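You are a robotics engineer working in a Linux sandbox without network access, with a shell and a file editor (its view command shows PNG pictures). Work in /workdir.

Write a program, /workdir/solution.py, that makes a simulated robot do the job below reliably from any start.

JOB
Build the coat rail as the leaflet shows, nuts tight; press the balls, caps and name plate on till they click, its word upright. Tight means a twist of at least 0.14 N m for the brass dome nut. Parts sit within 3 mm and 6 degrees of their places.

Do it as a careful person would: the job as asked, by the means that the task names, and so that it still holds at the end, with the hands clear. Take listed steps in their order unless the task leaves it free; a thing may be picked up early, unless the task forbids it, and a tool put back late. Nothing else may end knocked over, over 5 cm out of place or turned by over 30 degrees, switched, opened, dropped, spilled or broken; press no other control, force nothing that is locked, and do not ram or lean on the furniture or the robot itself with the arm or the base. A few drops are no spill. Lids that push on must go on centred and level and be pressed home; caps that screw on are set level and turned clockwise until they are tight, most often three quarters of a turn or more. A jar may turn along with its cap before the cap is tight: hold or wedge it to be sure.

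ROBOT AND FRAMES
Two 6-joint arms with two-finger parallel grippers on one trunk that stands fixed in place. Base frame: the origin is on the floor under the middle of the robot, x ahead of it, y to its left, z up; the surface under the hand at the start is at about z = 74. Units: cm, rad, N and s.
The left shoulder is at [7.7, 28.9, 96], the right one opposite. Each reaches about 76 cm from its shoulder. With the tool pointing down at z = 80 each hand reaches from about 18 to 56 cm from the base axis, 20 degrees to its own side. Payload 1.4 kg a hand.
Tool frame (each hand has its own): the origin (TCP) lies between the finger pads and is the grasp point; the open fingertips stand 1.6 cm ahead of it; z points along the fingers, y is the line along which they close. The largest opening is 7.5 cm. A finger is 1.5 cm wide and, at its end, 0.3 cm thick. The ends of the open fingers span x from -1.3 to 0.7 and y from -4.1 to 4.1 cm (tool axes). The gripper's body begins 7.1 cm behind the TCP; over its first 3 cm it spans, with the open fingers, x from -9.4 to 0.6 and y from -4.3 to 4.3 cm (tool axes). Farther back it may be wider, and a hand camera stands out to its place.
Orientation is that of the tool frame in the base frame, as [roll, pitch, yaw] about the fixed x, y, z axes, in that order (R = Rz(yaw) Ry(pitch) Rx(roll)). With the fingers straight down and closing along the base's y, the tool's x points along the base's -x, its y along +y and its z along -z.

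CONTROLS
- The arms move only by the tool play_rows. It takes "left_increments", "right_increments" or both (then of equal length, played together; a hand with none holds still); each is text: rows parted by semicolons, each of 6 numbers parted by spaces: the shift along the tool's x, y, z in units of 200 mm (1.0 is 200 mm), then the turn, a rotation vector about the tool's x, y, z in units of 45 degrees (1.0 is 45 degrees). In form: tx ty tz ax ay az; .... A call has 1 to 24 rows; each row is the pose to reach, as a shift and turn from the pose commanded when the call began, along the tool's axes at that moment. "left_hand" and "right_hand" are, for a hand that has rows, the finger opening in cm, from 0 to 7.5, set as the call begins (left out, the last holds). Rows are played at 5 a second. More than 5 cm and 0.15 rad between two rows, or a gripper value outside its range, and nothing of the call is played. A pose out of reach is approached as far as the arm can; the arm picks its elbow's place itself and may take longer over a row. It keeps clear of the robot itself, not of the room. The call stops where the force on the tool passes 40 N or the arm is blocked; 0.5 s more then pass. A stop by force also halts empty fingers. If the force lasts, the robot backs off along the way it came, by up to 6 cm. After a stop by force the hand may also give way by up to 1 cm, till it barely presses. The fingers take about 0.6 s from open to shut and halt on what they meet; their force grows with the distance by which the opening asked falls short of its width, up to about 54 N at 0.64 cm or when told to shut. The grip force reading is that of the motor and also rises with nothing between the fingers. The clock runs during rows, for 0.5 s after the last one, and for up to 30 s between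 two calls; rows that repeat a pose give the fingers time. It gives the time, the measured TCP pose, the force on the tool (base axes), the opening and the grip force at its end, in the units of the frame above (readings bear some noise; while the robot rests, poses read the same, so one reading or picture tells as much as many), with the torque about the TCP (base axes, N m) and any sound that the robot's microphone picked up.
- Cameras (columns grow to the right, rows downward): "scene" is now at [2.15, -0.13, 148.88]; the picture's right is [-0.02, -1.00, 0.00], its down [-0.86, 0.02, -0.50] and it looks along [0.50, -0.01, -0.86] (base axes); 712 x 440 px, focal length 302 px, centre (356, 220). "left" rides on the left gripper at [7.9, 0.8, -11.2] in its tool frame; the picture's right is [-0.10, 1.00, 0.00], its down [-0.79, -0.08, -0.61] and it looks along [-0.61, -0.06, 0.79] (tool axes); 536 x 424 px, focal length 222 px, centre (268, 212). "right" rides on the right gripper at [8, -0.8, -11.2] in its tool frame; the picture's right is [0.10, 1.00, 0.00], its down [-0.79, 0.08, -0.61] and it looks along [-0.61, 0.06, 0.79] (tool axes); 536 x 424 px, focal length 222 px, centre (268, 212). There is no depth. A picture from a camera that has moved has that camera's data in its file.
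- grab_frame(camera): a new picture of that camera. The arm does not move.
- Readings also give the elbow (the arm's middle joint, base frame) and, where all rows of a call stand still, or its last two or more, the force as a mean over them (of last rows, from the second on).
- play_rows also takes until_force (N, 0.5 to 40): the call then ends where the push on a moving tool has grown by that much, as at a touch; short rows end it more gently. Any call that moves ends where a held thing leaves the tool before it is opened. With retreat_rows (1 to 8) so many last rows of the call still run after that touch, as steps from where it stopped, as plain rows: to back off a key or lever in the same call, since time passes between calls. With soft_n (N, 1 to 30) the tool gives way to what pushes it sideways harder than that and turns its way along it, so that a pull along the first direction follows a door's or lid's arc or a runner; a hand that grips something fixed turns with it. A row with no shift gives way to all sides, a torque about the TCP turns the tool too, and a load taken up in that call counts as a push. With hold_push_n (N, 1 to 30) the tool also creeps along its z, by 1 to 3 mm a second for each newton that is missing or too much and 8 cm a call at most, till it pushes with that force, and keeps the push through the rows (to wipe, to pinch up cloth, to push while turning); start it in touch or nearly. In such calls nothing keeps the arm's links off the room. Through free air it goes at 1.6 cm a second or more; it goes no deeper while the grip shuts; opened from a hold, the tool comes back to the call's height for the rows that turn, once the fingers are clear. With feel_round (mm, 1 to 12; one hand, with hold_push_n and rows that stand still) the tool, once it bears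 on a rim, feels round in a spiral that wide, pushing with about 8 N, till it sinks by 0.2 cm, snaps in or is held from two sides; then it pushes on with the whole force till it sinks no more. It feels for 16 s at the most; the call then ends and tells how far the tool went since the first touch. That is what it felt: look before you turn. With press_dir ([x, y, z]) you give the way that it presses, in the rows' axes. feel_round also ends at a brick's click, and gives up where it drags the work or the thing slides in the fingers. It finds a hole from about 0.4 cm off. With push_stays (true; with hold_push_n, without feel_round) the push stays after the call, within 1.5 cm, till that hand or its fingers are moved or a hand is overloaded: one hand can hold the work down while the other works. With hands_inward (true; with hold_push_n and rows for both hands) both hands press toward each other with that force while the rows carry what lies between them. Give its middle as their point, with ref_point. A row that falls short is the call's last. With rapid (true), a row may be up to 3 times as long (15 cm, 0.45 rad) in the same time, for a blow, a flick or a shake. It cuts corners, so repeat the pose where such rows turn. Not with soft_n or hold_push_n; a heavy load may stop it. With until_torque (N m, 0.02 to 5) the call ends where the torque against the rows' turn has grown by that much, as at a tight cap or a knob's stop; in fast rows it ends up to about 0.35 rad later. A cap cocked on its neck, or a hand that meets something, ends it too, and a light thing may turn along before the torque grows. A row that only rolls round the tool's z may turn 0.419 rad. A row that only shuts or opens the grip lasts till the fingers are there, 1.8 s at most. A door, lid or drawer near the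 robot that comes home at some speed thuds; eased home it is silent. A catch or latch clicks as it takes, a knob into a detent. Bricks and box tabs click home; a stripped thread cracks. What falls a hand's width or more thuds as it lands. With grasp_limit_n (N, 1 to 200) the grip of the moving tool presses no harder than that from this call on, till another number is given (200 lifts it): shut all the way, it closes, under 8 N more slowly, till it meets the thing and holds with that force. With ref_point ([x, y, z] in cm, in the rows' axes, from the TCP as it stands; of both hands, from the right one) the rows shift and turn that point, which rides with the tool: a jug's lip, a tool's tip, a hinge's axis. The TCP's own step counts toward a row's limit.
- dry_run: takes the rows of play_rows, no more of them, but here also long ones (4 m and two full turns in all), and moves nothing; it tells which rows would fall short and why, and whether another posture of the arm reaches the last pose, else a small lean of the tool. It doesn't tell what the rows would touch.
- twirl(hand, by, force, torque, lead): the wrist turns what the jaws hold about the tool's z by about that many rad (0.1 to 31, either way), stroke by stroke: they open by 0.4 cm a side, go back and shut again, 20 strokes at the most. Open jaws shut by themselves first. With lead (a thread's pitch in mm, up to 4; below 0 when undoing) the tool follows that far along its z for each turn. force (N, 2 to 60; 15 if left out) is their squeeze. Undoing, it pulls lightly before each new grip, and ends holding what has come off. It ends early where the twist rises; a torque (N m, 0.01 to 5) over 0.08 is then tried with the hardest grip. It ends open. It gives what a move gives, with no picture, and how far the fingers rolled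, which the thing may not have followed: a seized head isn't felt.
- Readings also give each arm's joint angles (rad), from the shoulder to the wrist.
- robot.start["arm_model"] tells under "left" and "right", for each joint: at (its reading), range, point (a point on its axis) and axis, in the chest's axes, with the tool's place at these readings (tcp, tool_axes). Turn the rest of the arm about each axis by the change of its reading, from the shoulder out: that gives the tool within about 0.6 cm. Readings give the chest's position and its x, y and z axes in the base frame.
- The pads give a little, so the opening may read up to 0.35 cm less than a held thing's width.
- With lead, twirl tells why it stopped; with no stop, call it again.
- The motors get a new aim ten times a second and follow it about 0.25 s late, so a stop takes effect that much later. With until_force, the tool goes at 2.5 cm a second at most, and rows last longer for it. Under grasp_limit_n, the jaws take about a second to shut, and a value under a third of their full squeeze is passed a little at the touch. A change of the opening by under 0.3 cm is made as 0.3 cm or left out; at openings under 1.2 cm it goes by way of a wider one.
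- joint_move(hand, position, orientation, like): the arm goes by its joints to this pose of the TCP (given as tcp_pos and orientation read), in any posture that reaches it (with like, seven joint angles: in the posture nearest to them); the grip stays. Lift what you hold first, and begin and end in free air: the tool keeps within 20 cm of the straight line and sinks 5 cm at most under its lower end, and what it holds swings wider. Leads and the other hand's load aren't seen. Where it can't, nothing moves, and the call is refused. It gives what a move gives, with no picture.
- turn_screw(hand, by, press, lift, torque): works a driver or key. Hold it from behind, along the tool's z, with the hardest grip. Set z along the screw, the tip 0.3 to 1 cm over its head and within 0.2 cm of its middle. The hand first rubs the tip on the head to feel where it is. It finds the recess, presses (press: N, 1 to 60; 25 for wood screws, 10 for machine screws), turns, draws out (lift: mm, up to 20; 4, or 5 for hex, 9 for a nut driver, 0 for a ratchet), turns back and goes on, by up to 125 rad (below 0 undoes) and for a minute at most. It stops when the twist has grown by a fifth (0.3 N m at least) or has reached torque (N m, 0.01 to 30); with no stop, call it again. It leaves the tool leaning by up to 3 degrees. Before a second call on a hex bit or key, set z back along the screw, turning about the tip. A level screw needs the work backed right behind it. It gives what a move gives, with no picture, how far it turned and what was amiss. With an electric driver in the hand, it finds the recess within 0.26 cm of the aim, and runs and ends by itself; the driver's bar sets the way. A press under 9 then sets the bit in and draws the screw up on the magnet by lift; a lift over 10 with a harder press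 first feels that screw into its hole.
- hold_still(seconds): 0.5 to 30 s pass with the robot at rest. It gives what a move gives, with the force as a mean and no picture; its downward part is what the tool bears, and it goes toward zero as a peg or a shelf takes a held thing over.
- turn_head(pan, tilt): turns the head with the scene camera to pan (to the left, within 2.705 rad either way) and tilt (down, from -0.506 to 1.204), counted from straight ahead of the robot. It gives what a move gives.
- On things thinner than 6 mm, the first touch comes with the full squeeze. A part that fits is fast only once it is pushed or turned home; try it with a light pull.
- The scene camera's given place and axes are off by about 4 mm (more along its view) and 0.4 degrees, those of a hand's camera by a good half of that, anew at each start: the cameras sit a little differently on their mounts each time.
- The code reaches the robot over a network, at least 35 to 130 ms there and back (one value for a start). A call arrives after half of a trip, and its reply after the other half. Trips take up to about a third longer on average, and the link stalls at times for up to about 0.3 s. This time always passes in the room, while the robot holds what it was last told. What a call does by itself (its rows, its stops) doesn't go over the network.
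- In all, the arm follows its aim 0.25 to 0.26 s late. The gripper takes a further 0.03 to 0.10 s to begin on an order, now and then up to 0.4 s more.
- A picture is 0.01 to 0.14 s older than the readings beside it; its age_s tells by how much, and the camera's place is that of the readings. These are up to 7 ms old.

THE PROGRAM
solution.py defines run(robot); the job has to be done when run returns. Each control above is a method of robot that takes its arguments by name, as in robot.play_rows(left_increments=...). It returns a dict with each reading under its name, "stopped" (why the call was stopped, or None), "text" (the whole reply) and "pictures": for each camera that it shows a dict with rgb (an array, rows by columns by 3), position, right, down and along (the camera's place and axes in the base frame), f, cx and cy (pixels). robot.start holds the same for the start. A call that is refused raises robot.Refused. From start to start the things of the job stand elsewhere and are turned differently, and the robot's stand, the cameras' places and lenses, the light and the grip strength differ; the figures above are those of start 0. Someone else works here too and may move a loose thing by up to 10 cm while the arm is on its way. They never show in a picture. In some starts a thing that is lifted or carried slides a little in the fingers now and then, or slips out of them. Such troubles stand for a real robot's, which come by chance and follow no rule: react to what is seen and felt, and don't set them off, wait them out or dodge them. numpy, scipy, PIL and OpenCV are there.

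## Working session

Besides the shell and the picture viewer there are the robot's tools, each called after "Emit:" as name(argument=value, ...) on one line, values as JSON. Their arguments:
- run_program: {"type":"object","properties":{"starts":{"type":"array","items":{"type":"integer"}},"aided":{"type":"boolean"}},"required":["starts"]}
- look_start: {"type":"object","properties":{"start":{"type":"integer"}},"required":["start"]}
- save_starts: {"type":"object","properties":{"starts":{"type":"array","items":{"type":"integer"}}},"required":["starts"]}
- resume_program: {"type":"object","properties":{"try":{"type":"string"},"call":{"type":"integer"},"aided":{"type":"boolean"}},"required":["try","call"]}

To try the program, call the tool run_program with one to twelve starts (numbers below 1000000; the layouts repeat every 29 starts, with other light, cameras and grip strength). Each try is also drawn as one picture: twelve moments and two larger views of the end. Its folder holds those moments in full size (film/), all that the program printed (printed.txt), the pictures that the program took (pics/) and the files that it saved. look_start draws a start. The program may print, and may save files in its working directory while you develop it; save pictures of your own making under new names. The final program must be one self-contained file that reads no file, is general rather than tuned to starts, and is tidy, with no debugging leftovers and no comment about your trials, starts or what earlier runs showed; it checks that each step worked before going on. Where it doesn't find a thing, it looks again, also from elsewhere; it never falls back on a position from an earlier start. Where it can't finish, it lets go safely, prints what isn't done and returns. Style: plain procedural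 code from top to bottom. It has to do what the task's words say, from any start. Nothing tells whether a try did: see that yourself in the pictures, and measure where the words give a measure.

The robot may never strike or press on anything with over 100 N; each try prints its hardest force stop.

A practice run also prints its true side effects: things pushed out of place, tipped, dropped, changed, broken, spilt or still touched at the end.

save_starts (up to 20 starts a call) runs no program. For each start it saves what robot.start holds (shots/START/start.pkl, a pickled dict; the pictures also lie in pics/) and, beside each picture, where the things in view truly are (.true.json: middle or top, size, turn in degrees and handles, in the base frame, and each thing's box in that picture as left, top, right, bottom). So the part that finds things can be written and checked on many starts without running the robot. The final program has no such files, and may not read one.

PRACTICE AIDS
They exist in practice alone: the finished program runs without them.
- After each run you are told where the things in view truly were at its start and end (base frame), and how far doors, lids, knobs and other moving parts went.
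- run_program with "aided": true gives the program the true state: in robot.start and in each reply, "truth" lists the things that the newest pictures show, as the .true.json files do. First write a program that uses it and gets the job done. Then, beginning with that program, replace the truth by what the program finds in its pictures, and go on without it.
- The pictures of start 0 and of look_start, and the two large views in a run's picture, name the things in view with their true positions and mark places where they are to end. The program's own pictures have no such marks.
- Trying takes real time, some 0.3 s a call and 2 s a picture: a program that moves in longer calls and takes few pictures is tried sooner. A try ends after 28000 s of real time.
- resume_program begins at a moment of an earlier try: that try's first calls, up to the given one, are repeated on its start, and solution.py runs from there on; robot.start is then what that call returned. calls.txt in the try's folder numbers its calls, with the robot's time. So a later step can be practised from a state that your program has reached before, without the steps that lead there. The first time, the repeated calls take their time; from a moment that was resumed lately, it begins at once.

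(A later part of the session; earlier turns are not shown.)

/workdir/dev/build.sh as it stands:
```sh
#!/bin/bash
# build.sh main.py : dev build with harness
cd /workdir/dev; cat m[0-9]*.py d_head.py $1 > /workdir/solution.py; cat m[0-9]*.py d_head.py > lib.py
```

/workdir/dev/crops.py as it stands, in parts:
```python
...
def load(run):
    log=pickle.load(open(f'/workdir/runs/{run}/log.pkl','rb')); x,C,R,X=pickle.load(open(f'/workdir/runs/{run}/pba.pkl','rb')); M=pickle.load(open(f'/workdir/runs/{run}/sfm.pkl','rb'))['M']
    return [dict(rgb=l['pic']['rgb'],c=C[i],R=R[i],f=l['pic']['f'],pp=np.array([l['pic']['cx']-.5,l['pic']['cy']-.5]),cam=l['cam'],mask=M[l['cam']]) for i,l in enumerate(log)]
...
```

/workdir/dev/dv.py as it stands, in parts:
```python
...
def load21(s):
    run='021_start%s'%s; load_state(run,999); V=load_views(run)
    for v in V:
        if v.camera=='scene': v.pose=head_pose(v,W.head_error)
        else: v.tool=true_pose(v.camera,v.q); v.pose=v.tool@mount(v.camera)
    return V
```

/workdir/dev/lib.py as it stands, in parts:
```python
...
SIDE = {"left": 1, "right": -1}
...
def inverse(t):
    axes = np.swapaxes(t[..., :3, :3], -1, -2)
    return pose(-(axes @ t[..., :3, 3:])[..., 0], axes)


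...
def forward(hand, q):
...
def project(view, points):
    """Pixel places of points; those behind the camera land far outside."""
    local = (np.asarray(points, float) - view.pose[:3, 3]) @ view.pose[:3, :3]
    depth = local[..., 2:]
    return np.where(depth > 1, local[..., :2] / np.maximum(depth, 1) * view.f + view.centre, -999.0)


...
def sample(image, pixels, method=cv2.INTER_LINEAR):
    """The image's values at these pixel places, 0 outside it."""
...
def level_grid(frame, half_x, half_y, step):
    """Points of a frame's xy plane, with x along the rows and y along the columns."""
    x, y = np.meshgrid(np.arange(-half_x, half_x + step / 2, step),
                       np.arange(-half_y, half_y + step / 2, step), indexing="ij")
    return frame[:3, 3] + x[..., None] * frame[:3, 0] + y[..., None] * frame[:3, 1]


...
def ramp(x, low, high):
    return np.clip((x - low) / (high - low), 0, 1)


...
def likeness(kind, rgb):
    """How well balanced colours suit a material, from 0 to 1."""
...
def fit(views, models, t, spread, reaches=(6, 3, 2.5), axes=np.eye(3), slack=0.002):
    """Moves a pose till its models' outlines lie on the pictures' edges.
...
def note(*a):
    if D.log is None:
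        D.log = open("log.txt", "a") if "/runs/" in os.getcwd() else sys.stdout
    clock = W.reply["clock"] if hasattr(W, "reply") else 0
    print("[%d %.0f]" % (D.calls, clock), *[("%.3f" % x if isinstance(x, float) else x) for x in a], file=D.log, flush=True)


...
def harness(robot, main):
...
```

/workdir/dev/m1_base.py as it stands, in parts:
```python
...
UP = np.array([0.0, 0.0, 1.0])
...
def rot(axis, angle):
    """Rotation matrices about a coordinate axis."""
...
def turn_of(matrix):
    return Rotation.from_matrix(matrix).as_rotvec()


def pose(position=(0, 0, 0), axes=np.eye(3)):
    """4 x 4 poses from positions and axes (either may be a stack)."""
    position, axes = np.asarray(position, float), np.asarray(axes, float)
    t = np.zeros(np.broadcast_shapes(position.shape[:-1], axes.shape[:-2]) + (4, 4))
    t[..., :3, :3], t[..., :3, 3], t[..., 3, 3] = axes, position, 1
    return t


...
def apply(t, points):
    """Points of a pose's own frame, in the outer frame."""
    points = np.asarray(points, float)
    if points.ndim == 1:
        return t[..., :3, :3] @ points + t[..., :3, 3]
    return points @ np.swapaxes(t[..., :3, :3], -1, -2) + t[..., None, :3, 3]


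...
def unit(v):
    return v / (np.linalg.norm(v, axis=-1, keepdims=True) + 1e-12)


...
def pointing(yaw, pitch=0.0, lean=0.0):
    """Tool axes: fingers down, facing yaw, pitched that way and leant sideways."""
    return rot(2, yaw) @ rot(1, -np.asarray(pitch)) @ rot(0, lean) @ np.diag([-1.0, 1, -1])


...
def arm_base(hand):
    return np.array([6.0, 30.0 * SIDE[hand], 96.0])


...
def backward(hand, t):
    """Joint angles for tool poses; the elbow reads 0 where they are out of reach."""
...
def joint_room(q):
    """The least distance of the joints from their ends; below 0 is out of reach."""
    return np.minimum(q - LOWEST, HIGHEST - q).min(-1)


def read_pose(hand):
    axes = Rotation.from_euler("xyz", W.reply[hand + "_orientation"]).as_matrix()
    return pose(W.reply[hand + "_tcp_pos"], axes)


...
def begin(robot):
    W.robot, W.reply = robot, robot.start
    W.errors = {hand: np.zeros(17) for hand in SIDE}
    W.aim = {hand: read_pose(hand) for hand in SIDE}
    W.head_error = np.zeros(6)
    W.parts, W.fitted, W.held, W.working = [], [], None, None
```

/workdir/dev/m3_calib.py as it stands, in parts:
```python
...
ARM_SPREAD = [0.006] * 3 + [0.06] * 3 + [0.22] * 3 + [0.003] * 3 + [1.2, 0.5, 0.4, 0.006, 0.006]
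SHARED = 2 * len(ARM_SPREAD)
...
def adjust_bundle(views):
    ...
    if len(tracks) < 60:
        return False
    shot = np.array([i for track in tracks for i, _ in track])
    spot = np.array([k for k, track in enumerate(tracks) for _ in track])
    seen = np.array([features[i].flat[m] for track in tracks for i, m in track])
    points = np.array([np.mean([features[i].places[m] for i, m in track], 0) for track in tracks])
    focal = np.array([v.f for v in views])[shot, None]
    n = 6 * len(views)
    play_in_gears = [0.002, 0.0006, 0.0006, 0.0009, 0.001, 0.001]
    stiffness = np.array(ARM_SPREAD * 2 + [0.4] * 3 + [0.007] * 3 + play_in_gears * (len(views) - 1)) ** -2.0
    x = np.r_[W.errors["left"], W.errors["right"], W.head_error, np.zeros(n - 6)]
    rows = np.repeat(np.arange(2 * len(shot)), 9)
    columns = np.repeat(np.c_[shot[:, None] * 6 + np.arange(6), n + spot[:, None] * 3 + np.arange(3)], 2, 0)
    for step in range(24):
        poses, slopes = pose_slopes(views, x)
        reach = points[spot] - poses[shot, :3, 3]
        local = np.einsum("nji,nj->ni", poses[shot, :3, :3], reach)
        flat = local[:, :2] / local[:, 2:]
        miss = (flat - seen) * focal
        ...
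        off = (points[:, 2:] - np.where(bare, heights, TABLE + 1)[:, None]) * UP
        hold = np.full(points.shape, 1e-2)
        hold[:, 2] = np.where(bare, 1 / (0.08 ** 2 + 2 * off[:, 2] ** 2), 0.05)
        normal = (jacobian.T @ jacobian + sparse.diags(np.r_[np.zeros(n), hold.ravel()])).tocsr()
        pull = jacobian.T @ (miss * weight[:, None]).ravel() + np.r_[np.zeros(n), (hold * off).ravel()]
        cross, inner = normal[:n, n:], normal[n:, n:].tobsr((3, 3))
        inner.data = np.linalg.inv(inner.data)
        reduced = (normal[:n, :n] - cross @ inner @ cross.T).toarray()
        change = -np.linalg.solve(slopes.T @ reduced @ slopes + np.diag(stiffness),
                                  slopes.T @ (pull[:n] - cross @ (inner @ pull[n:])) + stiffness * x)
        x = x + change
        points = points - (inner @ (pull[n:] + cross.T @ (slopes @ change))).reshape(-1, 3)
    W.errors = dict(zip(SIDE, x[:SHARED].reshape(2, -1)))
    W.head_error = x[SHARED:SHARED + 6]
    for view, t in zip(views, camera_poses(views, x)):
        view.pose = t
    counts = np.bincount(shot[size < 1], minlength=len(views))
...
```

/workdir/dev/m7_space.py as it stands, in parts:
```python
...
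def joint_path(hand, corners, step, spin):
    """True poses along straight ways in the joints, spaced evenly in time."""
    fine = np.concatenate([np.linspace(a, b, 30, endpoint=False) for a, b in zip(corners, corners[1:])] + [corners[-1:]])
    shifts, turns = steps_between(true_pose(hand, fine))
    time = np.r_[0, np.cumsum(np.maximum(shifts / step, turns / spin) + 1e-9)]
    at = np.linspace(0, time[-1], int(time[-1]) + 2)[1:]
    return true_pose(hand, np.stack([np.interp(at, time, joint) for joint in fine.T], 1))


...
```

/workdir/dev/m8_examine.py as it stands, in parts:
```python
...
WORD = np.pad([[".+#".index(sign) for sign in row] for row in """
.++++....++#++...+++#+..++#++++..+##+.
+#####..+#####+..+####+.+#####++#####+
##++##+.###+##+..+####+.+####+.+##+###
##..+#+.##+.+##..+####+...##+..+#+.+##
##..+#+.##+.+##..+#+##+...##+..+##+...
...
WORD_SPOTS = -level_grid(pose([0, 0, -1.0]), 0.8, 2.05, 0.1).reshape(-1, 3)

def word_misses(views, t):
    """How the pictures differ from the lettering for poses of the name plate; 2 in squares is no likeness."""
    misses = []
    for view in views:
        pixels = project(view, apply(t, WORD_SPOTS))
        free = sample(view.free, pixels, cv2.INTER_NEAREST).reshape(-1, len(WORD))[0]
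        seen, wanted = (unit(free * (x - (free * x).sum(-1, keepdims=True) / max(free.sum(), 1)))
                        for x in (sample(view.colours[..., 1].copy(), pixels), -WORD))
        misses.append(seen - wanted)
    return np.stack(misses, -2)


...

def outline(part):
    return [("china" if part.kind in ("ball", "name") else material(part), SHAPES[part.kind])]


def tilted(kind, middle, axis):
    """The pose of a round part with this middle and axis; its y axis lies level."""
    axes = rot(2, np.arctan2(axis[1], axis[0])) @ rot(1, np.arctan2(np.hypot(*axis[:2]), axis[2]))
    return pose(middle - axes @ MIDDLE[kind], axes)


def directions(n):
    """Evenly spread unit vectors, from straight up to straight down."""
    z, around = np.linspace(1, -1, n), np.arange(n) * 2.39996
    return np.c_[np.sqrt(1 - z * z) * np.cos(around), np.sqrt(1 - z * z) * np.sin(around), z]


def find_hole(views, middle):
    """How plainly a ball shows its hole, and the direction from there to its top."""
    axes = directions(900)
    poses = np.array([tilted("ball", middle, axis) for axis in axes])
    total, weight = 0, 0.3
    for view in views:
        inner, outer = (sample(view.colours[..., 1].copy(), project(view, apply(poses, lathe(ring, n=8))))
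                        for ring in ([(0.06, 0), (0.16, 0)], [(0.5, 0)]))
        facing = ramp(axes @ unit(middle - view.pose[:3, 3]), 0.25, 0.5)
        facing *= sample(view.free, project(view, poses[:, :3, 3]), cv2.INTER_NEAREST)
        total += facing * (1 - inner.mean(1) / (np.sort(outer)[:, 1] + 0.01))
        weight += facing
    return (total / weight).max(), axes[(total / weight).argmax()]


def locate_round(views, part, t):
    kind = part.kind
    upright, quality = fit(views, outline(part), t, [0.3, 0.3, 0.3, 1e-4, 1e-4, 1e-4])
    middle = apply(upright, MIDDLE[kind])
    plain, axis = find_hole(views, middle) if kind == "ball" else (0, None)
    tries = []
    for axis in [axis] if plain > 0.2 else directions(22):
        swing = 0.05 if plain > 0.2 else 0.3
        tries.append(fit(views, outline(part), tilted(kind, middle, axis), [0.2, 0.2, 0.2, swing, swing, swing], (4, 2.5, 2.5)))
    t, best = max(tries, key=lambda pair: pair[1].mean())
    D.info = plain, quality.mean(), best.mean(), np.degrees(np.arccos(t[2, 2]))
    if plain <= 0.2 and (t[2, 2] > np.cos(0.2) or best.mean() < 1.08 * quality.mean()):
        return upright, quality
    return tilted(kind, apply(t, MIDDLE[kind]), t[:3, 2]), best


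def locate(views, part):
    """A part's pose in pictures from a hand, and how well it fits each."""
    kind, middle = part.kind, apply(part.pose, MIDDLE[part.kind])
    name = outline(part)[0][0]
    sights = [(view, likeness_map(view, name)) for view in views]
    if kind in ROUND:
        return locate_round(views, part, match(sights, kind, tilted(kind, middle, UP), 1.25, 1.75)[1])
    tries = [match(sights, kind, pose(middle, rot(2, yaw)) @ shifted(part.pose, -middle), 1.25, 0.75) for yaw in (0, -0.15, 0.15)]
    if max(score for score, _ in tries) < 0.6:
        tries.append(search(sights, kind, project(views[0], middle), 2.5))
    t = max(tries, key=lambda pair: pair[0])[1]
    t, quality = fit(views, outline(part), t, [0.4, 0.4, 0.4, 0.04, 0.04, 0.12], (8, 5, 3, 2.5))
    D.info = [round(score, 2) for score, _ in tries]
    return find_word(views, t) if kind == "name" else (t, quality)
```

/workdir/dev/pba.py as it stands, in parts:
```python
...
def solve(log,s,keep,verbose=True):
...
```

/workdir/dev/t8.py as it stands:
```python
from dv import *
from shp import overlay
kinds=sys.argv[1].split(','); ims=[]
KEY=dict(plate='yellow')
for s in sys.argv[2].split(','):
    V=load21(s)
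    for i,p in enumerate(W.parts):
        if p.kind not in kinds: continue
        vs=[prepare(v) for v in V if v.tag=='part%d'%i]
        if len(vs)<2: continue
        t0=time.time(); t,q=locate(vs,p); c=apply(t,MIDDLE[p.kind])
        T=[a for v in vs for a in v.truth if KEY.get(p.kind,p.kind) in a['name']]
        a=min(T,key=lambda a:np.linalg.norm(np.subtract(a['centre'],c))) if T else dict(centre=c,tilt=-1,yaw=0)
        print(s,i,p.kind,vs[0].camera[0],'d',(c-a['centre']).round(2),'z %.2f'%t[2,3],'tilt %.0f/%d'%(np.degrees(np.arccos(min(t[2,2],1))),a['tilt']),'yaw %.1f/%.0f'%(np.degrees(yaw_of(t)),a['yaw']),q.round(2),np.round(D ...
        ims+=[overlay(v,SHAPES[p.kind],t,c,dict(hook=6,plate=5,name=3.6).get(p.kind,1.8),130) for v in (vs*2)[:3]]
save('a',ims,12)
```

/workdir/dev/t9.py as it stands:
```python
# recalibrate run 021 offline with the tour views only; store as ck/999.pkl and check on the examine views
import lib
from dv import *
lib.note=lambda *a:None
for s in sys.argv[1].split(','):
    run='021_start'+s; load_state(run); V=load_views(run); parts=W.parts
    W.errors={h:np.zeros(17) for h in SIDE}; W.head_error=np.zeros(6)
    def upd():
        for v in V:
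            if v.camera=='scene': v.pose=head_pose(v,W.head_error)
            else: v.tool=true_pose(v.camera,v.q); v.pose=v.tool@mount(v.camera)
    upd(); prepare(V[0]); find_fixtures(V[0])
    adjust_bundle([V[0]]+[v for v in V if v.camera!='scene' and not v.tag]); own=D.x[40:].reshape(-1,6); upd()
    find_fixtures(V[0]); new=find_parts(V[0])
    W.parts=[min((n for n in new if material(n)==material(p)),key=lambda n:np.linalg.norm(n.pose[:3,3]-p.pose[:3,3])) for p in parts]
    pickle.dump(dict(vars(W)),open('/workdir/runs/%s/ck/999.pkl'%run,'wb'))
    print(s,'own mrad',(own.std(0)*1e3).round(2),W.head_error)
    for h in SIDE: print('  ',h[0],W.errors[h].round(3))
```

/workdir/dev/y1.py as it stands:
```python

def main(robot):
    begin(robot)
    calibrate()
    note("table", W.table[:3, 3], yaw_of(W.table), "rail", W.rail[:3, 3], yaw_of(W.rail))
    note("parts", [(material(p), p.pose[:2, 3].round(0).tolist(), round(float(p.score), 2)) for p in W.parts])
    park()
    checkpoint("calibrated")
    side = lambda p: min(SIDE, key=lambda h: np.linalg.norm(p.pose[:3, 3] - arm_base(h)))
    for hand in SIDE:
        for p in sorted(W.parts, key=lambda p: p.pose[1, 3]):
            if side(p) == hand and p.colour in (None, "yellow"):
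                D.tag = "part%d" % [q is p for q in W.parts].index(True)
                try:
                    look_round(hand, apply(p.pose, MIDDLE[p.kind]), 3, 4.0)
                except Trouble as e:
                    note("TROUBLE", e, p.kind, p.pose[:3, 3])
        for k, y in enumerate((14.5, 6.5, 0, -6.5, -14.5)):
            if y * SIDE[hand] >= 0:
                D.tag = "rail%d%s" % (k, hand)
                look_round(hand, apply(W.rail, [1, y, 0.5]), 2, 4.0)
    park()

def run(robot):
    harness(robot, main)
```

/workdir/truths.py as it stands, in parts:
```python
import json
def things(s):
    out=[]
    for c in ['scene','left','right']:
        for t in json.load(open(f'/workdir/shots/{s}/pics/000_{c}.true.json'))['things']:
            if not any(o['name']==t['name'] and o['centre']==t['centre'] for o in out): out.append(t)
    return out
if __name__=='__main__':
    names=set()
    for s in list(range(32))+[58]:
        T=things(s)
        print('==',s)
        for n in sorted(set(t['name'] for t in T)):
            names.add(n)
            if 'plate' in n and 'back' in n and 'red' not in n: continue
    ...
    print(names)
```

```bash
cd /workdir/dev; export OMP_NUM_THREADS=1 OPENBLAS_NUM_THREADS=1
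python3 - <<'E'
s=open('m3_calib.py').read()
s=s.replace('''    play_in_gears = [0.002, 0.0006, 0.0006, 0.0009, 0.001, 0.001]
    stiffness = np.array(ARM_SPREAD * 2 + [0.4] * 3 + [0.007] * 3 + play_in_gears * (len(views) - 1)) ** -2.0
''','''    play_in_gears = np.array([0.002, 0.0005, 0.0005, 0.0008, 0.0008, 0.0008])
''')
s=s.replace('''        change = -np.linalg.solve(slopes.T @ reduced''','''        # A picture that disagrees with its readings is tied to them less.
        odd = np.linalg.norm(x[SHARED + 6:].reshape(-1, 6) / play_in_gears, axis=1) * (step > 7)
        own_spread = np.outer(np.maximum(odd / 2.5, 1), play_in_gears)
        stiffness = np.r_[ARM_SPREAD * 2, [0.4] * 3, [0.007] * 3, own_spread.ravel()] ** -2.0
        change = -np.linalg.solve(slopes.T @ reduced''')
open('m3_calib.py','w').write(s)
s=open('m7_space.py').read()
s=s.replace('''    at = np.linspace(0, time[-1], int(time[-1]) + 2)[1:]
''','''    paces = np.arange(int(time[-1]) + 3)
    paces = np.minimum(np.minimum(0.5 + 0.5 * paces, 0.2 + 0.35 * paces[::-1]), 1)
    at = np.cumsum(paces) / paces.sum() * time[-1]
''')
open('m7_space.py','w').write(s)
s=open('m8_examine.py').read()
a=s.index('def word_misses('); b=s.index('def outline(')
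s=s[:a]+'''def word_misses(view, t):
    """How a picture differs from the lettering for poses of the name plate; 2 in squares is no likeness."""
    pixels = project(view, apply(t, WORD_SPOTS))
    free = sample(view.free, pixels, cv2.INTER_NEAREST)[0]
    seen, wanted = (unit(free * (x - (free * x).sum(-1, keepdims=True) / max(free.sum(), 1)))
                    for x in (sample(view.colours[..., 1].copy(), pixels), -WORD))
    return seen - wanted


def fit_word(view, t, span):
    """Moves the name plate in its own plane till its lettering lies on that in a picture."""
    x, steps = np.zeros(3), np.diag([0.04, 0.04, 0.02])

    def moved(x):
        return t @ pose(x * [1, 1, 0], rot(2, x[..., 2]))

    for yaw in (0, -0.07, 0.07):
        tries = np.r_[[x], level_grid(pose([0, 0, yaw]), span, span, 0.12).reshape(-1, 3)]
        x = tries[(word_misses(view, moved(tries)) ** 2).sum(1).argmin()]
    for _ in range(5):
        misses = word_misses(view, moved(x + np.r_[0 * steps[:1], steps, -steps]))
        slopes = (misses[1:4] - misses[4:]) / (2 * steps.sum(1, keepdims=True))
        x = x - np.linalg.solve(slopes @ slopes.T + np.eye(3), slopes @ misses[0])
    return moved(x), 1 - (misses[0] ** 2).sum() / 2


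def find_word(views, t):
    """The name plate's pose near this one, by its lettering, and how well that shows in each picture."""
    ways = [[fit_word(view, t @ pose(axes=rot(2, yaw)), 0.6) for view in views] for yaw in (0, np.pi)]
    poses, quality = map(np.array, zip(*max(ways, key=lambda fits: sum(q for _, q in fits))))
    weights = ramp(quality, 0.5, 0.8) + 1e-6
    centres = apply(poses, UP)
    sights = unit(centres - [view.pose[:3, 3] for view in views])
    across = weights[:, None, None] * (1.002 * np.eye(3) - sights[:, None] * sights[..., None])
    centre = np.linalg.solve(across.sum(0), (across @ centres[..., None]).sum(0))[:, 0]
    axes = Rotation.from_matrix(poses[:, :3, :3]).mean(weights).as_matrix()
    return pose(centre - axes[:, 2], axes), quality


'''+s[b:]
s=s.replace('''def find_hole(views, middle):
    """How plainly a ball shows its hole, and the direction from there to its top."""
    axes = directions(900)
    poses = np.array([tilted("ball", middle, axis) for axis in axes])''','''def find_hole(views, kind, middle):
    """How plainly a round part shows its hole, and the direction from there to its top."""
    axes = directions(900)
    poses = np.array([tilted(kind, middle, axis) for axis in axes])''').replace('''find_hole(views, middle) if kind == "ball" else (0, None)''','find_hole(views, kind, middle)')
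open('m8_examine.py','w').write(s)
E
./build.sh y1.py; (python3 t9.py 0,5,9 > /tmp/o1 &  python3 t9.py 15,22,24 > /tmp/o2; wait); grep -A2 "^5" /tmp/o1;  python3 t8.py nut,name,cap 0,5,9,15,22,24 | cut -c1-130
```

```text
5 own mrad [1.41 2.14 2.54 2.74 0.59 0.45] [ 0.032 -0.049 -0.038 -0.004  0.003 -0.001]
   l [ 0.004 -0.006  0.005  0.057  0.03   0.016 -0.117 -0.118  0.04   0.003  0.     0.001  1.949  0.206 -0.336 -0.    -0.001]
   r [-0.     0.001 -0.012 -0.095 -0.003 -0.019 -0.305  0.023  0.1    0.001 -0.    -0.    -2.241 -0.128  0.042 -0.011 -0.007]
0 4 name r d [0. 0. 0.] z 73.92 tilt 2/-1 yaw 87.5/0 [0.92 0.78 0.86] [0.87 0.59 0.78] 0.2s
0 13 nut r d [ 0.18  0.37 -0.15] z 73.90 tilt 0/0 yaw 0.0/-32 [0.58 0.62 0.51] [0.01 0.57 0.57 0.34] 0.3s
0 14 nut r d [ 0.2   0.39 -0.12] z 73.93 tilt 0/0 yaw -0.0/-35 [0.54 0.54 0.59] [0.   0.56 0.56 0.21] 0.3s
0 15 nut l d [0.15 0.25 0.37] z 76.32 tilt 114/147 yaw -156.8/142 [0.27 0.17 0.13] [  0.2    0.21   0.19 114.45] 0.2s
0 16 nut l d [0.09 0.29 0.14] z 74.41 tilt 15/20 yaw 175.7/83 [0.63 0.46 0.58] [ 0.05  0.46  0.56 15.12] 0.3s
0 17 cap r d [0. 0. 0.] z 75.61 tilt 0/-1 yaw 0.0/0 [0.55 0.49 0.48] [0.05 0.51 0.51 1.18] 0.4s
0 18 cap r d [0. 0. 0.] z 75.55 tilt 0/-1 yaw 0.0/0 [0.53 0.55 0.58] [0.04 0.55 0.55 2.35] 0.3s
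5 4 name r d [0. 0. 0.] z 73.88 tilt 1/-1 yaw 117.7/0 [0.84 0.73 0.92] [0.62 0.55 0.45] 0.3s
5 13 nut r d [ 0.42 -0.26 -0.02] z 74.03 tilt 0/0 yaw 0.0/-165 [0.6  0.63 0.55] [0.02 0.59 0.59 3.11] 0.3s
5 14 nut l d [ 0.4  -0.06  0.02] z 75.67 tilt 176/180 yaw 80.4/42 [0.16 0.55 0.55] [  0.13   0.39   0.42 176.13] 0.3s
5 15 nut r d [ 0.32 -0.14 -0.21] z 73.84 tilt 0/0 yaw 0.0/-146 [0.67 0.5  0.58] [0.11 0.59 0.59 2.34] 0.4s
5 16 nut r d [ 0.47 -0.09 -0.  ] z 75.38 tilt 32/30 yaw -159.1/180 [0.06 0.53 0.35] [ 0.08  0.25  0.31 31.9 ] 0.3s
5 17 cap r d [0. 0. 0.] z 75.44 tilt 63/-1 yaw -141.1/0 [0.48 0.04 0.41] [ 0.04  0.24  0.31 62.65] 0.3s
5 18 cap r d [0. 0. 0.] z 75.71 tilt 0/-1 yaw -0.0/0 [0.43 0.55 0.51] [0.18 0.5  0.5  2.97] 0.4s
9 4 name r d [0. 0. 0.] z 74.49 tilt 25/-1 yaw 93.9/0 [0.31 0.22 0.8 ] [0.76 0.57 0.58] 0.3s
9 13 nut r d [-0.04  0.04  0.05] z 74.10 tilt 0/0 yaw 0.0/73 [0.4  0.56 0.64] [0.04 0.53 0.54 5.38] 0.3s
9 14 nut l d [ 0.15 -0.21  0.05] z 74.10 tilt 0/0 yaw 0.0/-44 [0.57 0.56 0.62] [0.   0.58 0.58 1.89] 0.3s
9 15 nut r d [ 0.2  -0.04  0.07] z 74.12 tilt 0/0 yaw 0.0/-138 [0.61 0.5  0.58] [0.   0.56 0.56 3.32] 0.3s
9 16 nut r d [0.2  0.1  0.03] z 74.88 tilt 0/0 yaw 0.0/-125 [0.57 0.62 0.57] [0.01 0.59 0.59 0.5 ] 0.4s
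9 17 cap r d [0. 0. 0.] z 75.82 tilt 0/-1 yaw 0.0/0 [0.61 0.54 0.65] [0.05 0.6  0.6  1.47] 0.3s
9 18 cap r d [0. 0. 0.] z 75.63 tilt 0/-1 yaw 0.0/0 [0.66 0.65 0.62] [0.04 0.64 0.64 2.38] 0.3s
15 4 name l d [0. 0. 0.] z 74.15 tilt 1/-1 yaw 149.6/0 [0.79 0.77 0.89] [0.87 0.54 0.95] 0.3s
15 13 nut r d [-0.31  0.53 -0.12] z 73.93 tilt 0/0 yaw 0.0/138 [0.62 0.62 0.59] [0.01 0.61 0.61 2.38] 0.4s
15 14 nut l d [-0.37  0.54 -0.16] z 73.89 tilt 0/0 yaw -0.0/-41 [0.53 0.58 0.59] [0.   0.57 0.57 3.3 ] 0.3s
15 15 nut r d [-0.31  0.54 -0.03] z 74.82 tilt 0/0 yaw -0.0/26 [0.61 0.41 0.55] [0.06 0.52 0.53 2.33] 0.3s
15 16 nut l d [-0.44  0.4   0.33] z 76.18 tilt 0/0 yaw -0.0/148 [0.3  0.32] [0.04 0.31 0.31 6.67] 0.2s
15 17 cap r d [0. 0. 0.] z 75.65 tilt 0/-1 yaw 0.0/0 [0.44 0.49 0.58] [0.01 0.51 0.51 1.67] 0.4s
15 18 cap r d [0. 0. 0.] z 75.64 tilt 0/-1 yaw -0.0/0 [0.46 0.51 0.58] [0.02 0.52 0.53 5.5 ] 0.3s
22 4 name r d [0. 0. 0.] z 74.02 tilt 2/-1 yaw 42.4/0 [0.94 0.93 0.94] [0.67 0.67 0.47] 0.3s
22 13 nut r d [-0.34 -0.18 -0.01] z 74.04 tilt 0/0 yaw -0.0/-105 [0.64 0.64 0.54] [0.03 0.61 0.61 2.91] 0.3s
22 14 nut r d [-0.38 -0.14 -0.  ] z 74.05 tilt 0/0 yaw 0.0/-29 [0.61 0.46 0.64] [0.   0.57 0.57 2.2 ] 0.3s
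22 15 nut r d [-0.37 -0.2   0.08] z 75.44 tilt 30/29 yaw -123.7/-139 [0.38 0.57 0.53] [ 0.03  0.37  0.49 29.79] 0.4s
22 16 nut r d [-0.36 -0.14 -0.02] z 74.03 tilt 0/0 yaw 0.0/98 [0.61 0.57 0.64] [0.   0.61 0.61 2.57] 0.3s
22 17 cap r d [0. 0. 0.] z 75.69 tilt 0/-1 yaw 0.0/0 [0.42 0.48 0.49] [0.03 0.46 0.48 5.27] 0.3s
22 18 cap r d [0. 0. 0.] z 75.71 tilt 0/-1 yaw 0.0/0 [0.45 0.45 0.36] [0.11 0.42 0.43 3.17] 0.4s
24 4 name r d [0. 0. 0.] z 74.62 tilt 12/-1 yaw -177.4/0 [0.15 0.83 0.34] [0.61 0.41 0.49] 0.3s
24 13 nut r d [-0.24 -0.2  -0.05] z 74.00 tilt 0/0 yaw 0.0/-78 [0.59 0.55 0.58] [0.03 0.57 0.57 1.16] 0.4s
24 14 nut r d [-0.24 -0.3   0.04] z 74.09 tilt 0/0 yaw -0.0/127 [0.66 0.55 0.52] [0.03 0.58 0.58 1.23] 0.3s
24 15 nut l d [-0.24 -0.17  0.17] z 74.22 tilt 0/0 yaw 0.0/8 [0.6  0.52 0.36] [0.05 0.49 0.5  5.21] 0.3s
24 16 nut l d [-0.06 -0.24  0.2 ] z 75.99 tilt 19/20 yaw -97.2/180 [0.52 0.29 0.56] [ 0.18  0.37  0.45 18.51] 0.3s
24 17 cap r d [0. 0. 0.] z 75.83 tilt 0/-1 yaw 0.0/0 [0.38 0.44 0.53] [0.09 0.45 0.47 3.92] 0.3s
24 18 cap r d [0. 0. 0.] z 75.71 tilt 0/-1 yaw 0.0/0 [0.56 0.37 0.41] [0.03 0.45 0.45 1.1 ] 0.3s
```

```bash
cd /workdir/dev; export OMP_NUM_THREADS=1 OPENBLAS_NUM_THREADS=1
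cat > t10.py <<'E'
import lib, json
from dv import *
for s in (0,5,9,15,22,24):
    V=load21(s); out=[]
    for h in SIDE:
        U=[v for v in V if v.camera==h]; M=[]
        for v in U:
            j=json.load(open(v.file[:-4]+'.json')); v.age=j['age_s']
            M.append(inverse(forward(h,v.q))@pose(j['position'],np.c_[j['right'],j['down'],j['along']]))
        M=np.array(M); med=np.median(M[:,:3,3],0); d=np.linalg.norm(M[:,:3,3]-med,axis=1)
        out.append((h[0],np.median(d).round(3),[(v.n,v.tag,x.round(2)) for v,x in zip(U,d) if x>.04],np.mean([v.age for v in U]).round(2)))
    print(s,out)
E
python3 t10.py | sed 's/np.float64//g'; grep -n ">>" ../runs/021_start5/log.txt | cut -c1-250 | head
```

```text
0 [('l', (0.115), [(1, '', (0.23)), (2, '', (0.17)), (3, '', (0.19)), (4, '', (0.14)), (5, '', (0.1)), (6, '', (0.14)), (7, '', (0.09)), (8, '', (0.06)), (9, '', (0.09)), (10, '', (0.07)), (11, '', (0.1)), (12, '', (0.11)), (13, '', (0.12)), (14, '', (0.14)), (15, '', (0.19)), (16, '', (0.14)), (33, 'part16', (0.18)), (34, 'part16', (0.08)), (35, 'part16', (0.11)), (36, 'part12', (0.06)), (37, 'part12', (0.21)), (38, 'part12', (0.18)), (39, 'part15', (0.13)), (40, 'part15', (0.09)), (41, 'part15', (0.18)), (42, 'part6', (0.06)), (43, 'part6', (0.11)), (44, 'part6', (0.09)), (45, 'part1', (0.11)), (46, 'part1', (0.13)), (47, 'part1', (0.06)), (48, 'part8', (0.1)), (49, 'part8', (0.22)), (50, 'part8', (0.07)), (51, 'part7', (0.1)), (52, 'part7', (0.17)), (53, 'part7', (0.24)), (54, 'part5', (0.25)), (55, 'part5', (0.25)), (56, 'part5', (0.11)), (57, 'rail0left', (0.05)), (58, 'rail0left', (0.15)), (59, 'rail1left', (0.16)), (60, 'rail1left', (0.06)), (61, 'rail2left', (0.06)), (62, 'rail2left', (0.14))], (0.03)), ('r', (0.084), [(17, '', (0.16)), (18, '', (0.18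)), (19, '', (0.14)), (20, '', (0.12)), (21, '', (0.14)), (22, '', (0.1)), (23, '', (0.08)), (24, '', (0.12)), (25, '', (0.04)), (26, '', (0.06)), (27, '', (0.06)), (28, '', (0.1)), (29, '', (0.07)), (30, '', (0.14)), (31, '', (0.12)), (32, '', (0.1)), (64, 'part10', (0.08)), (65, 'part10', (0.13)), (66, 'part17', (0.09)), (68, 'part17', (0.09)), (69, 'part11', (0.08)), (71, 'part11', (0.15)), (72, 'part18', (0.09)), (73, 'part18', (0.05)), (74, 'part18', (0.07)), (75, 'part13', (0.08)), (76, 'part13', (0.12)), (77, 'part13', (0.11)), (78, 'part9', (0.04)), (82, 'part14', (0.08)), (83, 'part14', (0.06)), (84, 'part4', (0.12)), (85, 'part4', (0.05)), (86, 'part4', (0.07)), (88, 'rail2right', (0.11)), (89, 'rail3right', (0.11)), (90, 'rail3right', (0.05)), (92, 'rail4right', (0.06))], (0.03))]
5 [('l', (0.143), [(1, '', (0.21)), (2, '', (0.12)), (3, '', (0.15)), (4, '', (0.06)), (5, '', (0.08)), (6, '', (0.05)), (7, '', (0.13)), (8, '', (0.11)), (9, '', (0.13)), (10, '', (0.21)), (11, '', (0.19)), (12, '', (0.27)), (13, '', (0.27)), (14, '', (0.29)), (15, '', (0.33)), (16, '', (0.32)), (33, 'part14', (0.07)), (34, 'part14', (0.26)), (35, 'part14', (0.36)), (36, 'part5', (0.3)), (37, 'part5', (0.12)), (38, 'part5', (0.09)), (39, 'part1', (0.06)), (40, 'part1', (0.16)), (41, 'part6', (0.07)), (42, 'part6', (0.21)), (43, 'part6', (0.21)), (44, 'part7', (0.15)), (45, 'part7', (0.14)), (46, 'part7', (0.12)), (47, 'part8', (0.07)), (48, 'part8', (0.22)), (49, 'part8', (0.19)), (50, 'part12', (0.24)), (51, 'part12', (0.07)), (52, 'part12', (0.16)), (53, 'rail0left', (0.12)), (54, 'rail0left', (0.15)), (55, 'rail1left', (0.11)), (56, 'rail1left', (0.12)), (57, 'rail2left', (0.14)), (58, 'rail2left', (0.05))], (0.09)), ('r', (0.101), [(17, '', (0.14)), (18, '', (0.08)), (19, '', (0.13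)), (20, '', (0.04)), (23, '', (0.11)), (25, '', (0.12)), (26, '', (0.11)), (27, '', (0.06)), (28, '', (0.14)), (29, '', (0.12)), (30, '', (0.19)), (31, '', (0.15)), (32, '', (0.16)), (59, 'part18', (0.15)), (60, 'part18', (0.24)), (61, 'part18', (0.05)), (62, 'part13', (0.1)), (63, 'part13', (0.24)), (64, 'part13', (0.05)), (65, 'part10', (0.08)), (66, 'part10', (0.09)), (67, 'part10', (0.05)), (68, 'part17', (0.07)), (69, 'part17', (0.2)), (71, 'part16', (0.09)), (72, 'part16', (0.11)), (73, 'part16', (0.09)), (74, 'part15', (0.21)), (75, 'part15', (0.15)), (76, 'part15', (0.07)), (77, 'part9', (0.1)), (78, 'part9', (0.11)), (79, 'part9', (0.05)), (80, 'part11', (0.04)), (81, 'part11', (0.12)), (82, 'part11', (0.1)), (83, 'part4', (0.1)), (84, 'part4', (0.17)), (86, 'rail2right', (0.04)), (87, 'rail2right', (0.18)), (88, 'rail3right', (0.14)), (90, 'rail4right', (0.05)), (91, 'rail4right', (0.15))], (0.09))]
9 [('l', (0.136), [(1, '', (0.27)), (2, '', (0.21)), (3, '', (0.18)), (4, '', (0.14)), (5, '', (0.09)), (6, '', (0.13)), (7, '', (0.11)), (8, '', (0.07)), (9, '', (0.06)), (10, '', (0.12)), (11, '', (0.12)), (12, '', (0.17)), (13, '', (0.22)), (14, '', (0.21)), (15, '', (0.26)), (16, '', (0.24)), (31, 'part14', (0.17)), (32, 'part14', (0.06)), (33, 'part14', (0.17)), (34, 'part1', (0.06)), (35, 'part1', (0.22)), (36, 'part1', (0.24)), (37, 'part5', (0.17)), (38, 'part5', (0.14)), (39, 'part5', (0.26)), (40, 'part7', (0.11)), (41, 'part7', (0.04)), (42, 'part7', (0.07)), (44, 'part8', (0.15)), (45, 'part8', (0.09)), (46, 'part6', (0.13)), (47, 'part6', (0.08)), (48, 'part6', (0.06)), (49, 'rail0left', (0.14)), (50, 'rail0left', (0.1)), (51, 'rail1left', (0.09)), (52, 'rail1left', (0.19)), (53, 'rail2left', (0.16)), (54, 'rail2left', (0.07))], (0.08)), ('r', (0.085),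 [(17, '', (0.24)), (18, '', (0.13)), (19, '', (0.15)), (20, '', (0.06)), (21, '', (0.11)), (22, '', (0.07)), (23, '', (0.08)), (24, '', (0.07)), (25, '', (0.06)), (26, '', (0.13)), (27, '', (0.11)), (28, '', (0.11)), (29, '', (0.13)), (30, '', (0.18)), (55, 'part18', (0.09)), (56, 'part18', (0.12)), (57, 'part18', (0.09)), (58, 'part13', (0.06)), (59, 'part13', (0.08)), (60, 'part13', (0.05)), (61, 'part16', (0.05)), (62, 'part16', (0.12)), (63, 'part16', (0.06)), (64, 'part12', (0.05)), (65, 'part12', (0.07)), (66, 'part12', (0.15)), (67, 'part17', (0.08)), (68, 'part17', (0.05)), (69, 'part17', (0.06)), (70, 'part15', (0.08)), (71, 'part15', (0.08)), (72, 'part15', (0.12)), (73, 'part4', (0.13)), (75, 'part4', (0.12)), (76, 'part10', (0.08)), (77, 'part10', (0.08)), (78, 'part10', (0.14)), (79, 'part9', (0.13)), (80, 'part9', (0.13)), (81, 'part9', (0.09)), (84, 'part11', (0.16)), (85, 'rail2right', (0.14)), (86, 'rail2right', (0.12)), (87, 'rail3right', (0.04)), (90, 'rail4right', (0.12))], (0.08))]
15 [('l', (0.174), [(1, '', (0.21)), (2, '', (0.18)), (3, '', (0.13)), (4, '', (0.17)), (5, '', (0.04)), (6, '', (0.13)), (7, '', (0.05)), (8, '', (0.11)), (9, '', (0.1)), (10, '', (0.16)), (11, '', (0.19)), (12, '', (0.22)), (13, '', (0.25)), (14, '', (0.18)), (15, '', (0.3)), (16, '', (0.29)), (33, 'part9', (0.12)), (34, 'part9', (0.18)), (35, 'part9', (0.32)), (36, 'part4', (0.3)), (37, 'part4', (0.23)), (38, 'part4', (0.25)), (39, 'part14', (0.1)), (40, 'part14', (0.24)), (41, 'part14', (0.12)), (42, 'part16', (0.13)), (43, 'part16', (0.25)), (44, 'part1', (0.15)), (45, 'part1', (0.16)), (46, 'part1', (0.12)), (47, 'part5', (0.09)), (48, 'part5', (0.19)), (49, 'part5', (0.17)), (50, 'part8', (0.24)), (51, 'part8', (0.25)), (52, 'part8', (0.11)), (53, 'part6', (0.13)),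 (54, 'part6', (0.17)), (55, 'part6', (0.16)), (56, 'part7', (0.12)), (57, 'part7', (0.21)), (58, 'part7', (0.25)), (59, 'rail0left', (0.2)), (60, 'rail0left', (0.09)), (61, 'rail1left', (0.11)), (62, 'rail1left', (0.18)), (63, 'rail2left', (0.16)), (64, 'rail2left', (0.08))], (0.03)), ('r', (0.104), [(17, '', (0.23)), (18, '', (0.18)), (19, '', (0.17)), (20, '', (0.13)), (21, '', (0.13)), (22, '', (0.08)), (23, '', (0.07)), (24, '', (0.05)), (25, '', (0.09)), (27, '', (0.09)), (28, '', (0.13)), (29, '', (0.13)), (30, '', (0.22)), (31, '', (0.18)), (32, '', (0.23)), (65, 'part11', (0.11)), (66, 'part11', (0.04)), (67, 'part11', (0.14)), (68, 'part17', (0.08)), (69, 'part17', (0.17)), (70, 'part17', (0.07)), (71, 'part15', (0.08)), (72, 'part15', (0.08)), (73, 'part15', (0.16)), (74, 'part13', (0.2)), (75, 'part13', (0.06)), (76, 'part13', (0.08)), (77, 'part18', (0.08)), (78, 'part18', (0.19)), (79, 'part18', (0.08)), (80, 'part10', (0.05)), (81, 'part10', (0.12)), (82, 'part10', (0.19)), (83, 'part12', (0.06)), (84, 'part12', (0.11)), (86, 'rail2right', (0.05)), (87, 'rail2right', (0.12)), (88, 'rail3right', (0.1)), (89, 'rail3right', (0.08)), (91, 'rail4right', (0.1))], (0.03))]
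22 [('l', (0.151), [(1, '', (0.32)), (2, '', (0.25)), (3, '', (0.24)), (4, '', (0.25)), (5, '', (0.09)), (6, '', (0.14)), (7, '', (0.07)), (8, '', (0.07)), (9, '', (0.12)), (10, '', (0.12)), (11, '', (0.09)), (12, '', (0.15)), (13, '', (0.18)), (14, '', (0.15)), (15, '', (0.25)), (16, '', (0.2)), (33, 'part1', (0.31)), (34, 'part1', (0.3)), (35, 'part5', (0.13)), (36, 'part5', (0.29)), (37, 'part5', (0.16)), (38, 'part6', (0.12)), (39, 'part6', (0.25)), (40, 'part6', (0.09)), (41, 'part8', (0.12)), (42, 'part8', (0.14)), (43, 'part8', (0.11)), (44, 'part7', (0.11)), (45, 'part7', (0.27)), (46, 'part7', (0.29)), (47, 'rail0left', (0.18)), (49, 'rail1left', (0.06)), (50, 'rail1left', (0.22)), (51, 'rail2left', (0.26)), (52, 'rail2left', (0.08))], (0.11)), ('r', (0.092), [(17, '', (0.22)), (18, '', (0.14)), (19, '', (0.19)), (20, '', (0.08)), (21, '', (0.14)), (22, '', (0.07)), (23, '', (0.05)), (24, '', (0.06)), (25, '', (0.07)), (27, '', (0.08)), (28, '', (0.14)), (29, '', (0.13)), (30, '', (0.18)), (31, '', (0.18)), (32, '', (0.24)), (53, 'part4', (0.19)), (55, 'part4', (0.1)), (56, 'part18', (0.08)), (57, 'part18', (0.08)), (58, 'part18', (0.24)), (59, 'part13', (0.24)), (60, 'part13', (0.16)), (61, 'part13', (0.1)), (62, 'part15', (0.12)), (63, 'part15', (0.09)), (64, 'part15', (0.08)), (65, 'part12', (0.08)), (66, 'part12', (0.13)), (67, 'part12', (0.12)), (68, 'part17', (0.05)), (69, 'part17', (0.11)), (72, 'part16', (0.08)), (73, 'part16', (0.08)), (74, 'part10', (0.19)), (75, 'part10', (0.09)), (76, 'part10', (0.11)), (77, 'part14', (0.11)), (78, 'part14', (0.09)), (79, 'part14', (0.12)), (80, 'part11', (0.09)), (82, 'part11', (0.13)), (83, 'part9', (0.1)), (84, 'part9', (0.08)), (85, 'part9', (0.14)), (86, 'rail2right', (0.08)), (87, 'rail2right', (0.09)), (88, 'rail3right',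 (0.08)), (89, 'rail3right', (0.07)), (90, 'rail4right', (0.15)), (91, 'rail4right', (0.07))], (0.11))]
24 [('l', (0.156), [(1, '', (0.16)), (2, '', (0.18)), (3, '', (0.18)), (4, '', (0.17)), (5, '', (0.11)), (6, '', (0.1)), (7, '', (0.09)), (8, '', (0.07)), (9, '', (0.09)), (10, '', (0.1)), (11, '', (0.1)), (12, '', (0.12)), (13, '', (0.18)), (14, '', (0.18)), (15, '', (0.22)), (16, '', (0.17)), (33, 'part15', (0.13)), (34, 'part15', (0.24)), (35, 'part15', (0.09)), (36, 'part16', (0.15)), (37, 'part16', (0.2)), (38, 'part16', (0.23)), (39, 'part11', (0.22)), (40, 'part11', (0.19)), (41, 'part11', (0.1)), (42, 'part7', (0.1)), (43, 'part7', (0.19)), (44, 'part7', (0.18)), (45, 'part1', (0.16)), (46, 'part1', (0.15)), (47, 'part1', (0.13)), (48, 'part6', (0.23)), (49, 'part6', (0.22)), (50, 'part6', (0.1)), (51, 'part5', (0.12)), (52, 'part5', (0.16)), (53, 'part5', (0.11)), (54, 'part8', (0.12)), (55, 'part8', (0.25)), (56, 'part8', (0.16)), (57, 'rail0left', (0.15)), (58, 'rail0left', (0.15)), (59, 'rail1left', (0.1)), (60, 'rail1left', (0.17)), (61, 'rail2left', (0.17)), (62, 'rail2left', (0.1))], (0.03)), ('r', (0.087), [(17, '', (0.08)), (18, '', (0.11)), (19, '', (0.08)), (20, '', (0.09)), (21, '', (0.16)), (22, '', (0.12)), (23, '', (0.09)), (24, '', (0.05)), (25, '', (0.06)), (28, '', (0.06)), (29, '', (0.09)), (30, '', (0.17)), (31, '', (0.09)), (32, '', (0.1)), (63, 'part12', (0.08)), (64, 'part12', (0.17)), (65, 'part12', (0.07)), (67, 'part17', (0.14)), (68, 'part17', (0.1)), (70, 'part13', (0.08)), (71, 'part13', (0.18)), (72, 'part10', (0.1)), (73, 'part10', (0.09)), (74, 'part10', (0.07)), (75, 'part18', (0.05)), (76, 'part18', (0.12)), (77, 'part18', (0.13)), (78, 'part9', (0.11)), (79, 'part9', (0.05)), (80, 'part9', (0.14)), (81, 'part14', (0.06)), (82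, 'part14', (0.04)), (83, 'part14', (0.17)), (84, 'part4', (0.16)), (85, 'part4', (0.14)), (86, 'part4', (0.05)), (87, 'rail2right', (0.05)), (88, 'rail2right', (0.09)), (89, 'rail3right', (0.08)), (90, 'rail3right', (0.05)), (91, 'rail4right', (0.07)), (92, 'rail4right', (0.14))], (0.03))]
5:[88 130]    >> play_rows {'left_hand': 4.0} ["left hand out of reach, approached as far as the arm can: row 11 (row 11: the arm would meet the robot's body; short by 0.3 cm and 0.14 rad)"]
```

```bash
cd /workdir/dev; export OMP_NUM_THREADS=1 OPENBLAS_NUM_THREADS=1
cat > t10.py <<'E'
import lib, json
from dv import *
for s in (0,5,22):
    V=load21(s); out=[]
    for h in SIDE:
        U=[v for v in V if v.camera==h]; T=np.array([forward(h,v.q) for v in U]); P=np.array([json.load(open(v.file[:-4]+'.json'))['position'] for v in U])
        A=np.concatenate([T[:,:3,:3],np.broadcast_to(np.eye(3),(len(U),3,3))],2).reshape(-1,6); b=(P-T[:,:3,3]).ravel()
        x=np.linalg.lstsq(A,b,rcond=None)[0]; d=np.linalg.norm((A@x-b).reshape(-1,3),axis=1)
        print(s,h,x.round(2),'median %.3f'%np.median(d),[(U[i].n,float(d[i].round(2))) for i in np.argsort(-d)[:4]])
E
python3 t10.py
```

```text
0 left [  7.95   0.78 -11.2    0.15   0.07  -0.01] median 0.027 [(47, 0.06), (38, 0.06), (13, 0.05), (43, 0.05)]
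0 right [  7.96  -0.78 -11.18   0.03  -0.1    0.08] median 0.029 [(88, 0.1), (78, 0.07), (31, 0.07), (73, 0.06)]
5 left [  7.95   0.78 -11.2    0.13  -0.15  -0.01] median 0.031 [(46, 0.07), (3, 0.07), (1, 0.06), (58, 0.05)]
5 right [  7.95  -0.78 -11.21  -0.11  -0.06   0.08] median 0.024 [(27, 0.1), (26, 0.07), (87, 0.06), (63, 0.05)]
22 left [  7.96   0.78 -11.2   -0.19  -0.07  -0.01] median 0.031 [(9, 0.05), (5, 0.05), (14, 0.05), (43, 0.04)]
22 right [  8.02  -0.79 -11.15  -0.01   0.13   0.08] median 0.029 [(67, 0.14), (63, 0.08), (26, 0.06), (72, 0.06)]
```

```bash
cd /workdir/dev; export OMP_NUM_THREADS=1 OPENBLAS_NUM_THREADS=1
python3 - <<'E'
s=open('m8_examine.py').read()
s=s.replace('''def find_hole(views, kind, middle):
    """How plainly a round part shows its hole, and the direction from there to its top."""
    axes = directions(900)
    poses = np.array([tilted(kind, middle, axis) for axis in axes])''','''def find_hole(views, middle):
    """How plainly a ball shows its hole, and the direction from there to its top."""
    axes = directions(900)
    poses = np.array([tilted("ball", middle, axis) for axis in axes])''').replace('find_hole(views, kind, middle)','''find_hole(views, middle) if kind == "ball" else (0, None)''')
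s=s.replace('''    t, quality = fit(views, outline(part), t, [0.4, 0.4, 0.4, 0.04, 0.04, 0.12], (8, 5, 3, 2.5))''','''    lean = 1e-4 if kind == "name" else 0.04
    t, quality = fit(views, outline(part), t, [0.4, 0.4, 0.4, lean, lean, 0.12], (8, 5, 3, 2.5))''')
open('m8_examine.py','w').write(s)
E
cat > y2.py <<'E'

def main(robot):
    begin(robot)
    rng = np.random.default_rng(1); out = []
    for hand in SIDE:
        now = read_pose(hand)
        n = 40000
        az = rng.uniform(-1.3, 1.0, n) * SIDE[hand]; r = rng.uniform(12, 36, n)
        p = arm_base(hand) * [1, 1, 0] + np.c_[r * np.cos(az), r * np.sin(az), rng.uniform(76, 90, n)]
        t = pose(p, pointing(az + rng.uniform(-1.8, 1.8, n), rng.uniform(-0.6, 0.9, n)))
        q = backward(hand, t); ok = (joint_room(q) > 0) & (p[:, 0] > 17)
        t, q = t[ok][:260], q[ok][:260]
        for tt, qq in zip(t, q):
            local = inverse(now) @ tt
            nums = np.r_[local[:3, 3] / 20, turn_of(local[:3, :3]) / (np.pi / 4)]
            r = robot._r.dry_run(**{hand + "_increments": " ".join("%.5f" % x for x in nums)})
            out.append((hand, tt, qq, r["text"]))
    pickle.dump(out, open("dry.pkl", "wb"))
    note({k: v for k, v in r.items() if k != "pictures"})

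def run(robot):
    harness(robot, main)
E
./build.sh y2.py
```

```text
(no output)
```

Emit:
run_program(starts=[0])

```text
start 0: the program ran to its end; ended at 34 s after 520 calls; force stops 0; side effects: none; picture: runs/022_start0/film.png
truly, at the start (base frame, cm): red back plate middle [40.7, 13.0, 75.7], turned -90.0 degrees; swan neck hook middle [48.6, 45.2, 77.3], turned 95.0 degrees; yellow back plate middle [40.7, 26.9, 75.7], turned -90.0 degrees; swan neck hook middle [66.1, 22.2, 77.3], turned -37.0 degrees; green back plate middle [40.7, 5.9, 75.7], turned -90.0 degrees; swan neck hook middle [47.9, 52.4, 77.3], turned 115.0 degrees; blue back plate middle [40.7, 19.9, 75.7], turned -90.0 degrees; swan neck hook middle [38.1, 47.3, 77.3], turned -8.0 degrees; brass dome nut middle [35.5, 3.9, 75.1], turned 83.0 degrees; white ball middle [55.3, -29.9, 75.9], turned 141.0 degrees; brass dome nut middle [38.0, -23.7, 74.9], turned -32.0 degrees; white ball middle [41.4, -37.6, 75.0], turned -2.0 degrees; brass dome nut middle [64.5, -8.5, 74.9], turned -35.0 degrees; white ball middle [45.9, 8.2, 75.1], turned -93.0 degrees; brass dome nut middle [40.3, 9.9, 75.6], turned 142.0 degrees; white ball middle [67.4, -16.5, 75.0], turned -115.0 degrees
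truly, at the end (base frame, cm): red back plate middle [40.7, 13.0, 75.7], turned -90.0 degrees; swan neck hook middle [48.6, 45.2, 77.3], turned 95.0 degrees; yellow back plate middle [40.7, 26.9, 75.7], turned -90.0 degrees; swan neck hook middle [66.1, 22.2, 77.3], turned -37.0 degrees; green back plate middle [40.7, 5.9, 75.7], turned -90.0 degrees; swan neck hook middle [47.9, 52.4, 77.3], turned 115.0 degrees; blue back plate middle [40.7, 19.9, 75.7], turned -90.0 degrees; swan neck hook middle [38.1, 47.3, 77.3], turned -8.0 degrees; brass dome nut middle [35.5, 3.9, 75.1], turned 83.0 degrees; white ball middle [55.3, -29.9, 75.9], turned 141.0 degrees; brass dome nut middle [38.0, -23.7, 74.9], turned -32.0 degrees; white ball middle [41.4, -37.6, 75.0], turned -2.0 degrees; brass dome nut middle [64.5, -8.5, 74.9], turned -35.0 degrees; white ball middle [45.9, 8.2, 75.1], turned -93.0 degrees; brass dome nut middle [40.3, 9.9, 75.6], turned 142.0 degrees; white ball middle [67.4, -16.5, 75.0], turned -115.0 degrees
```

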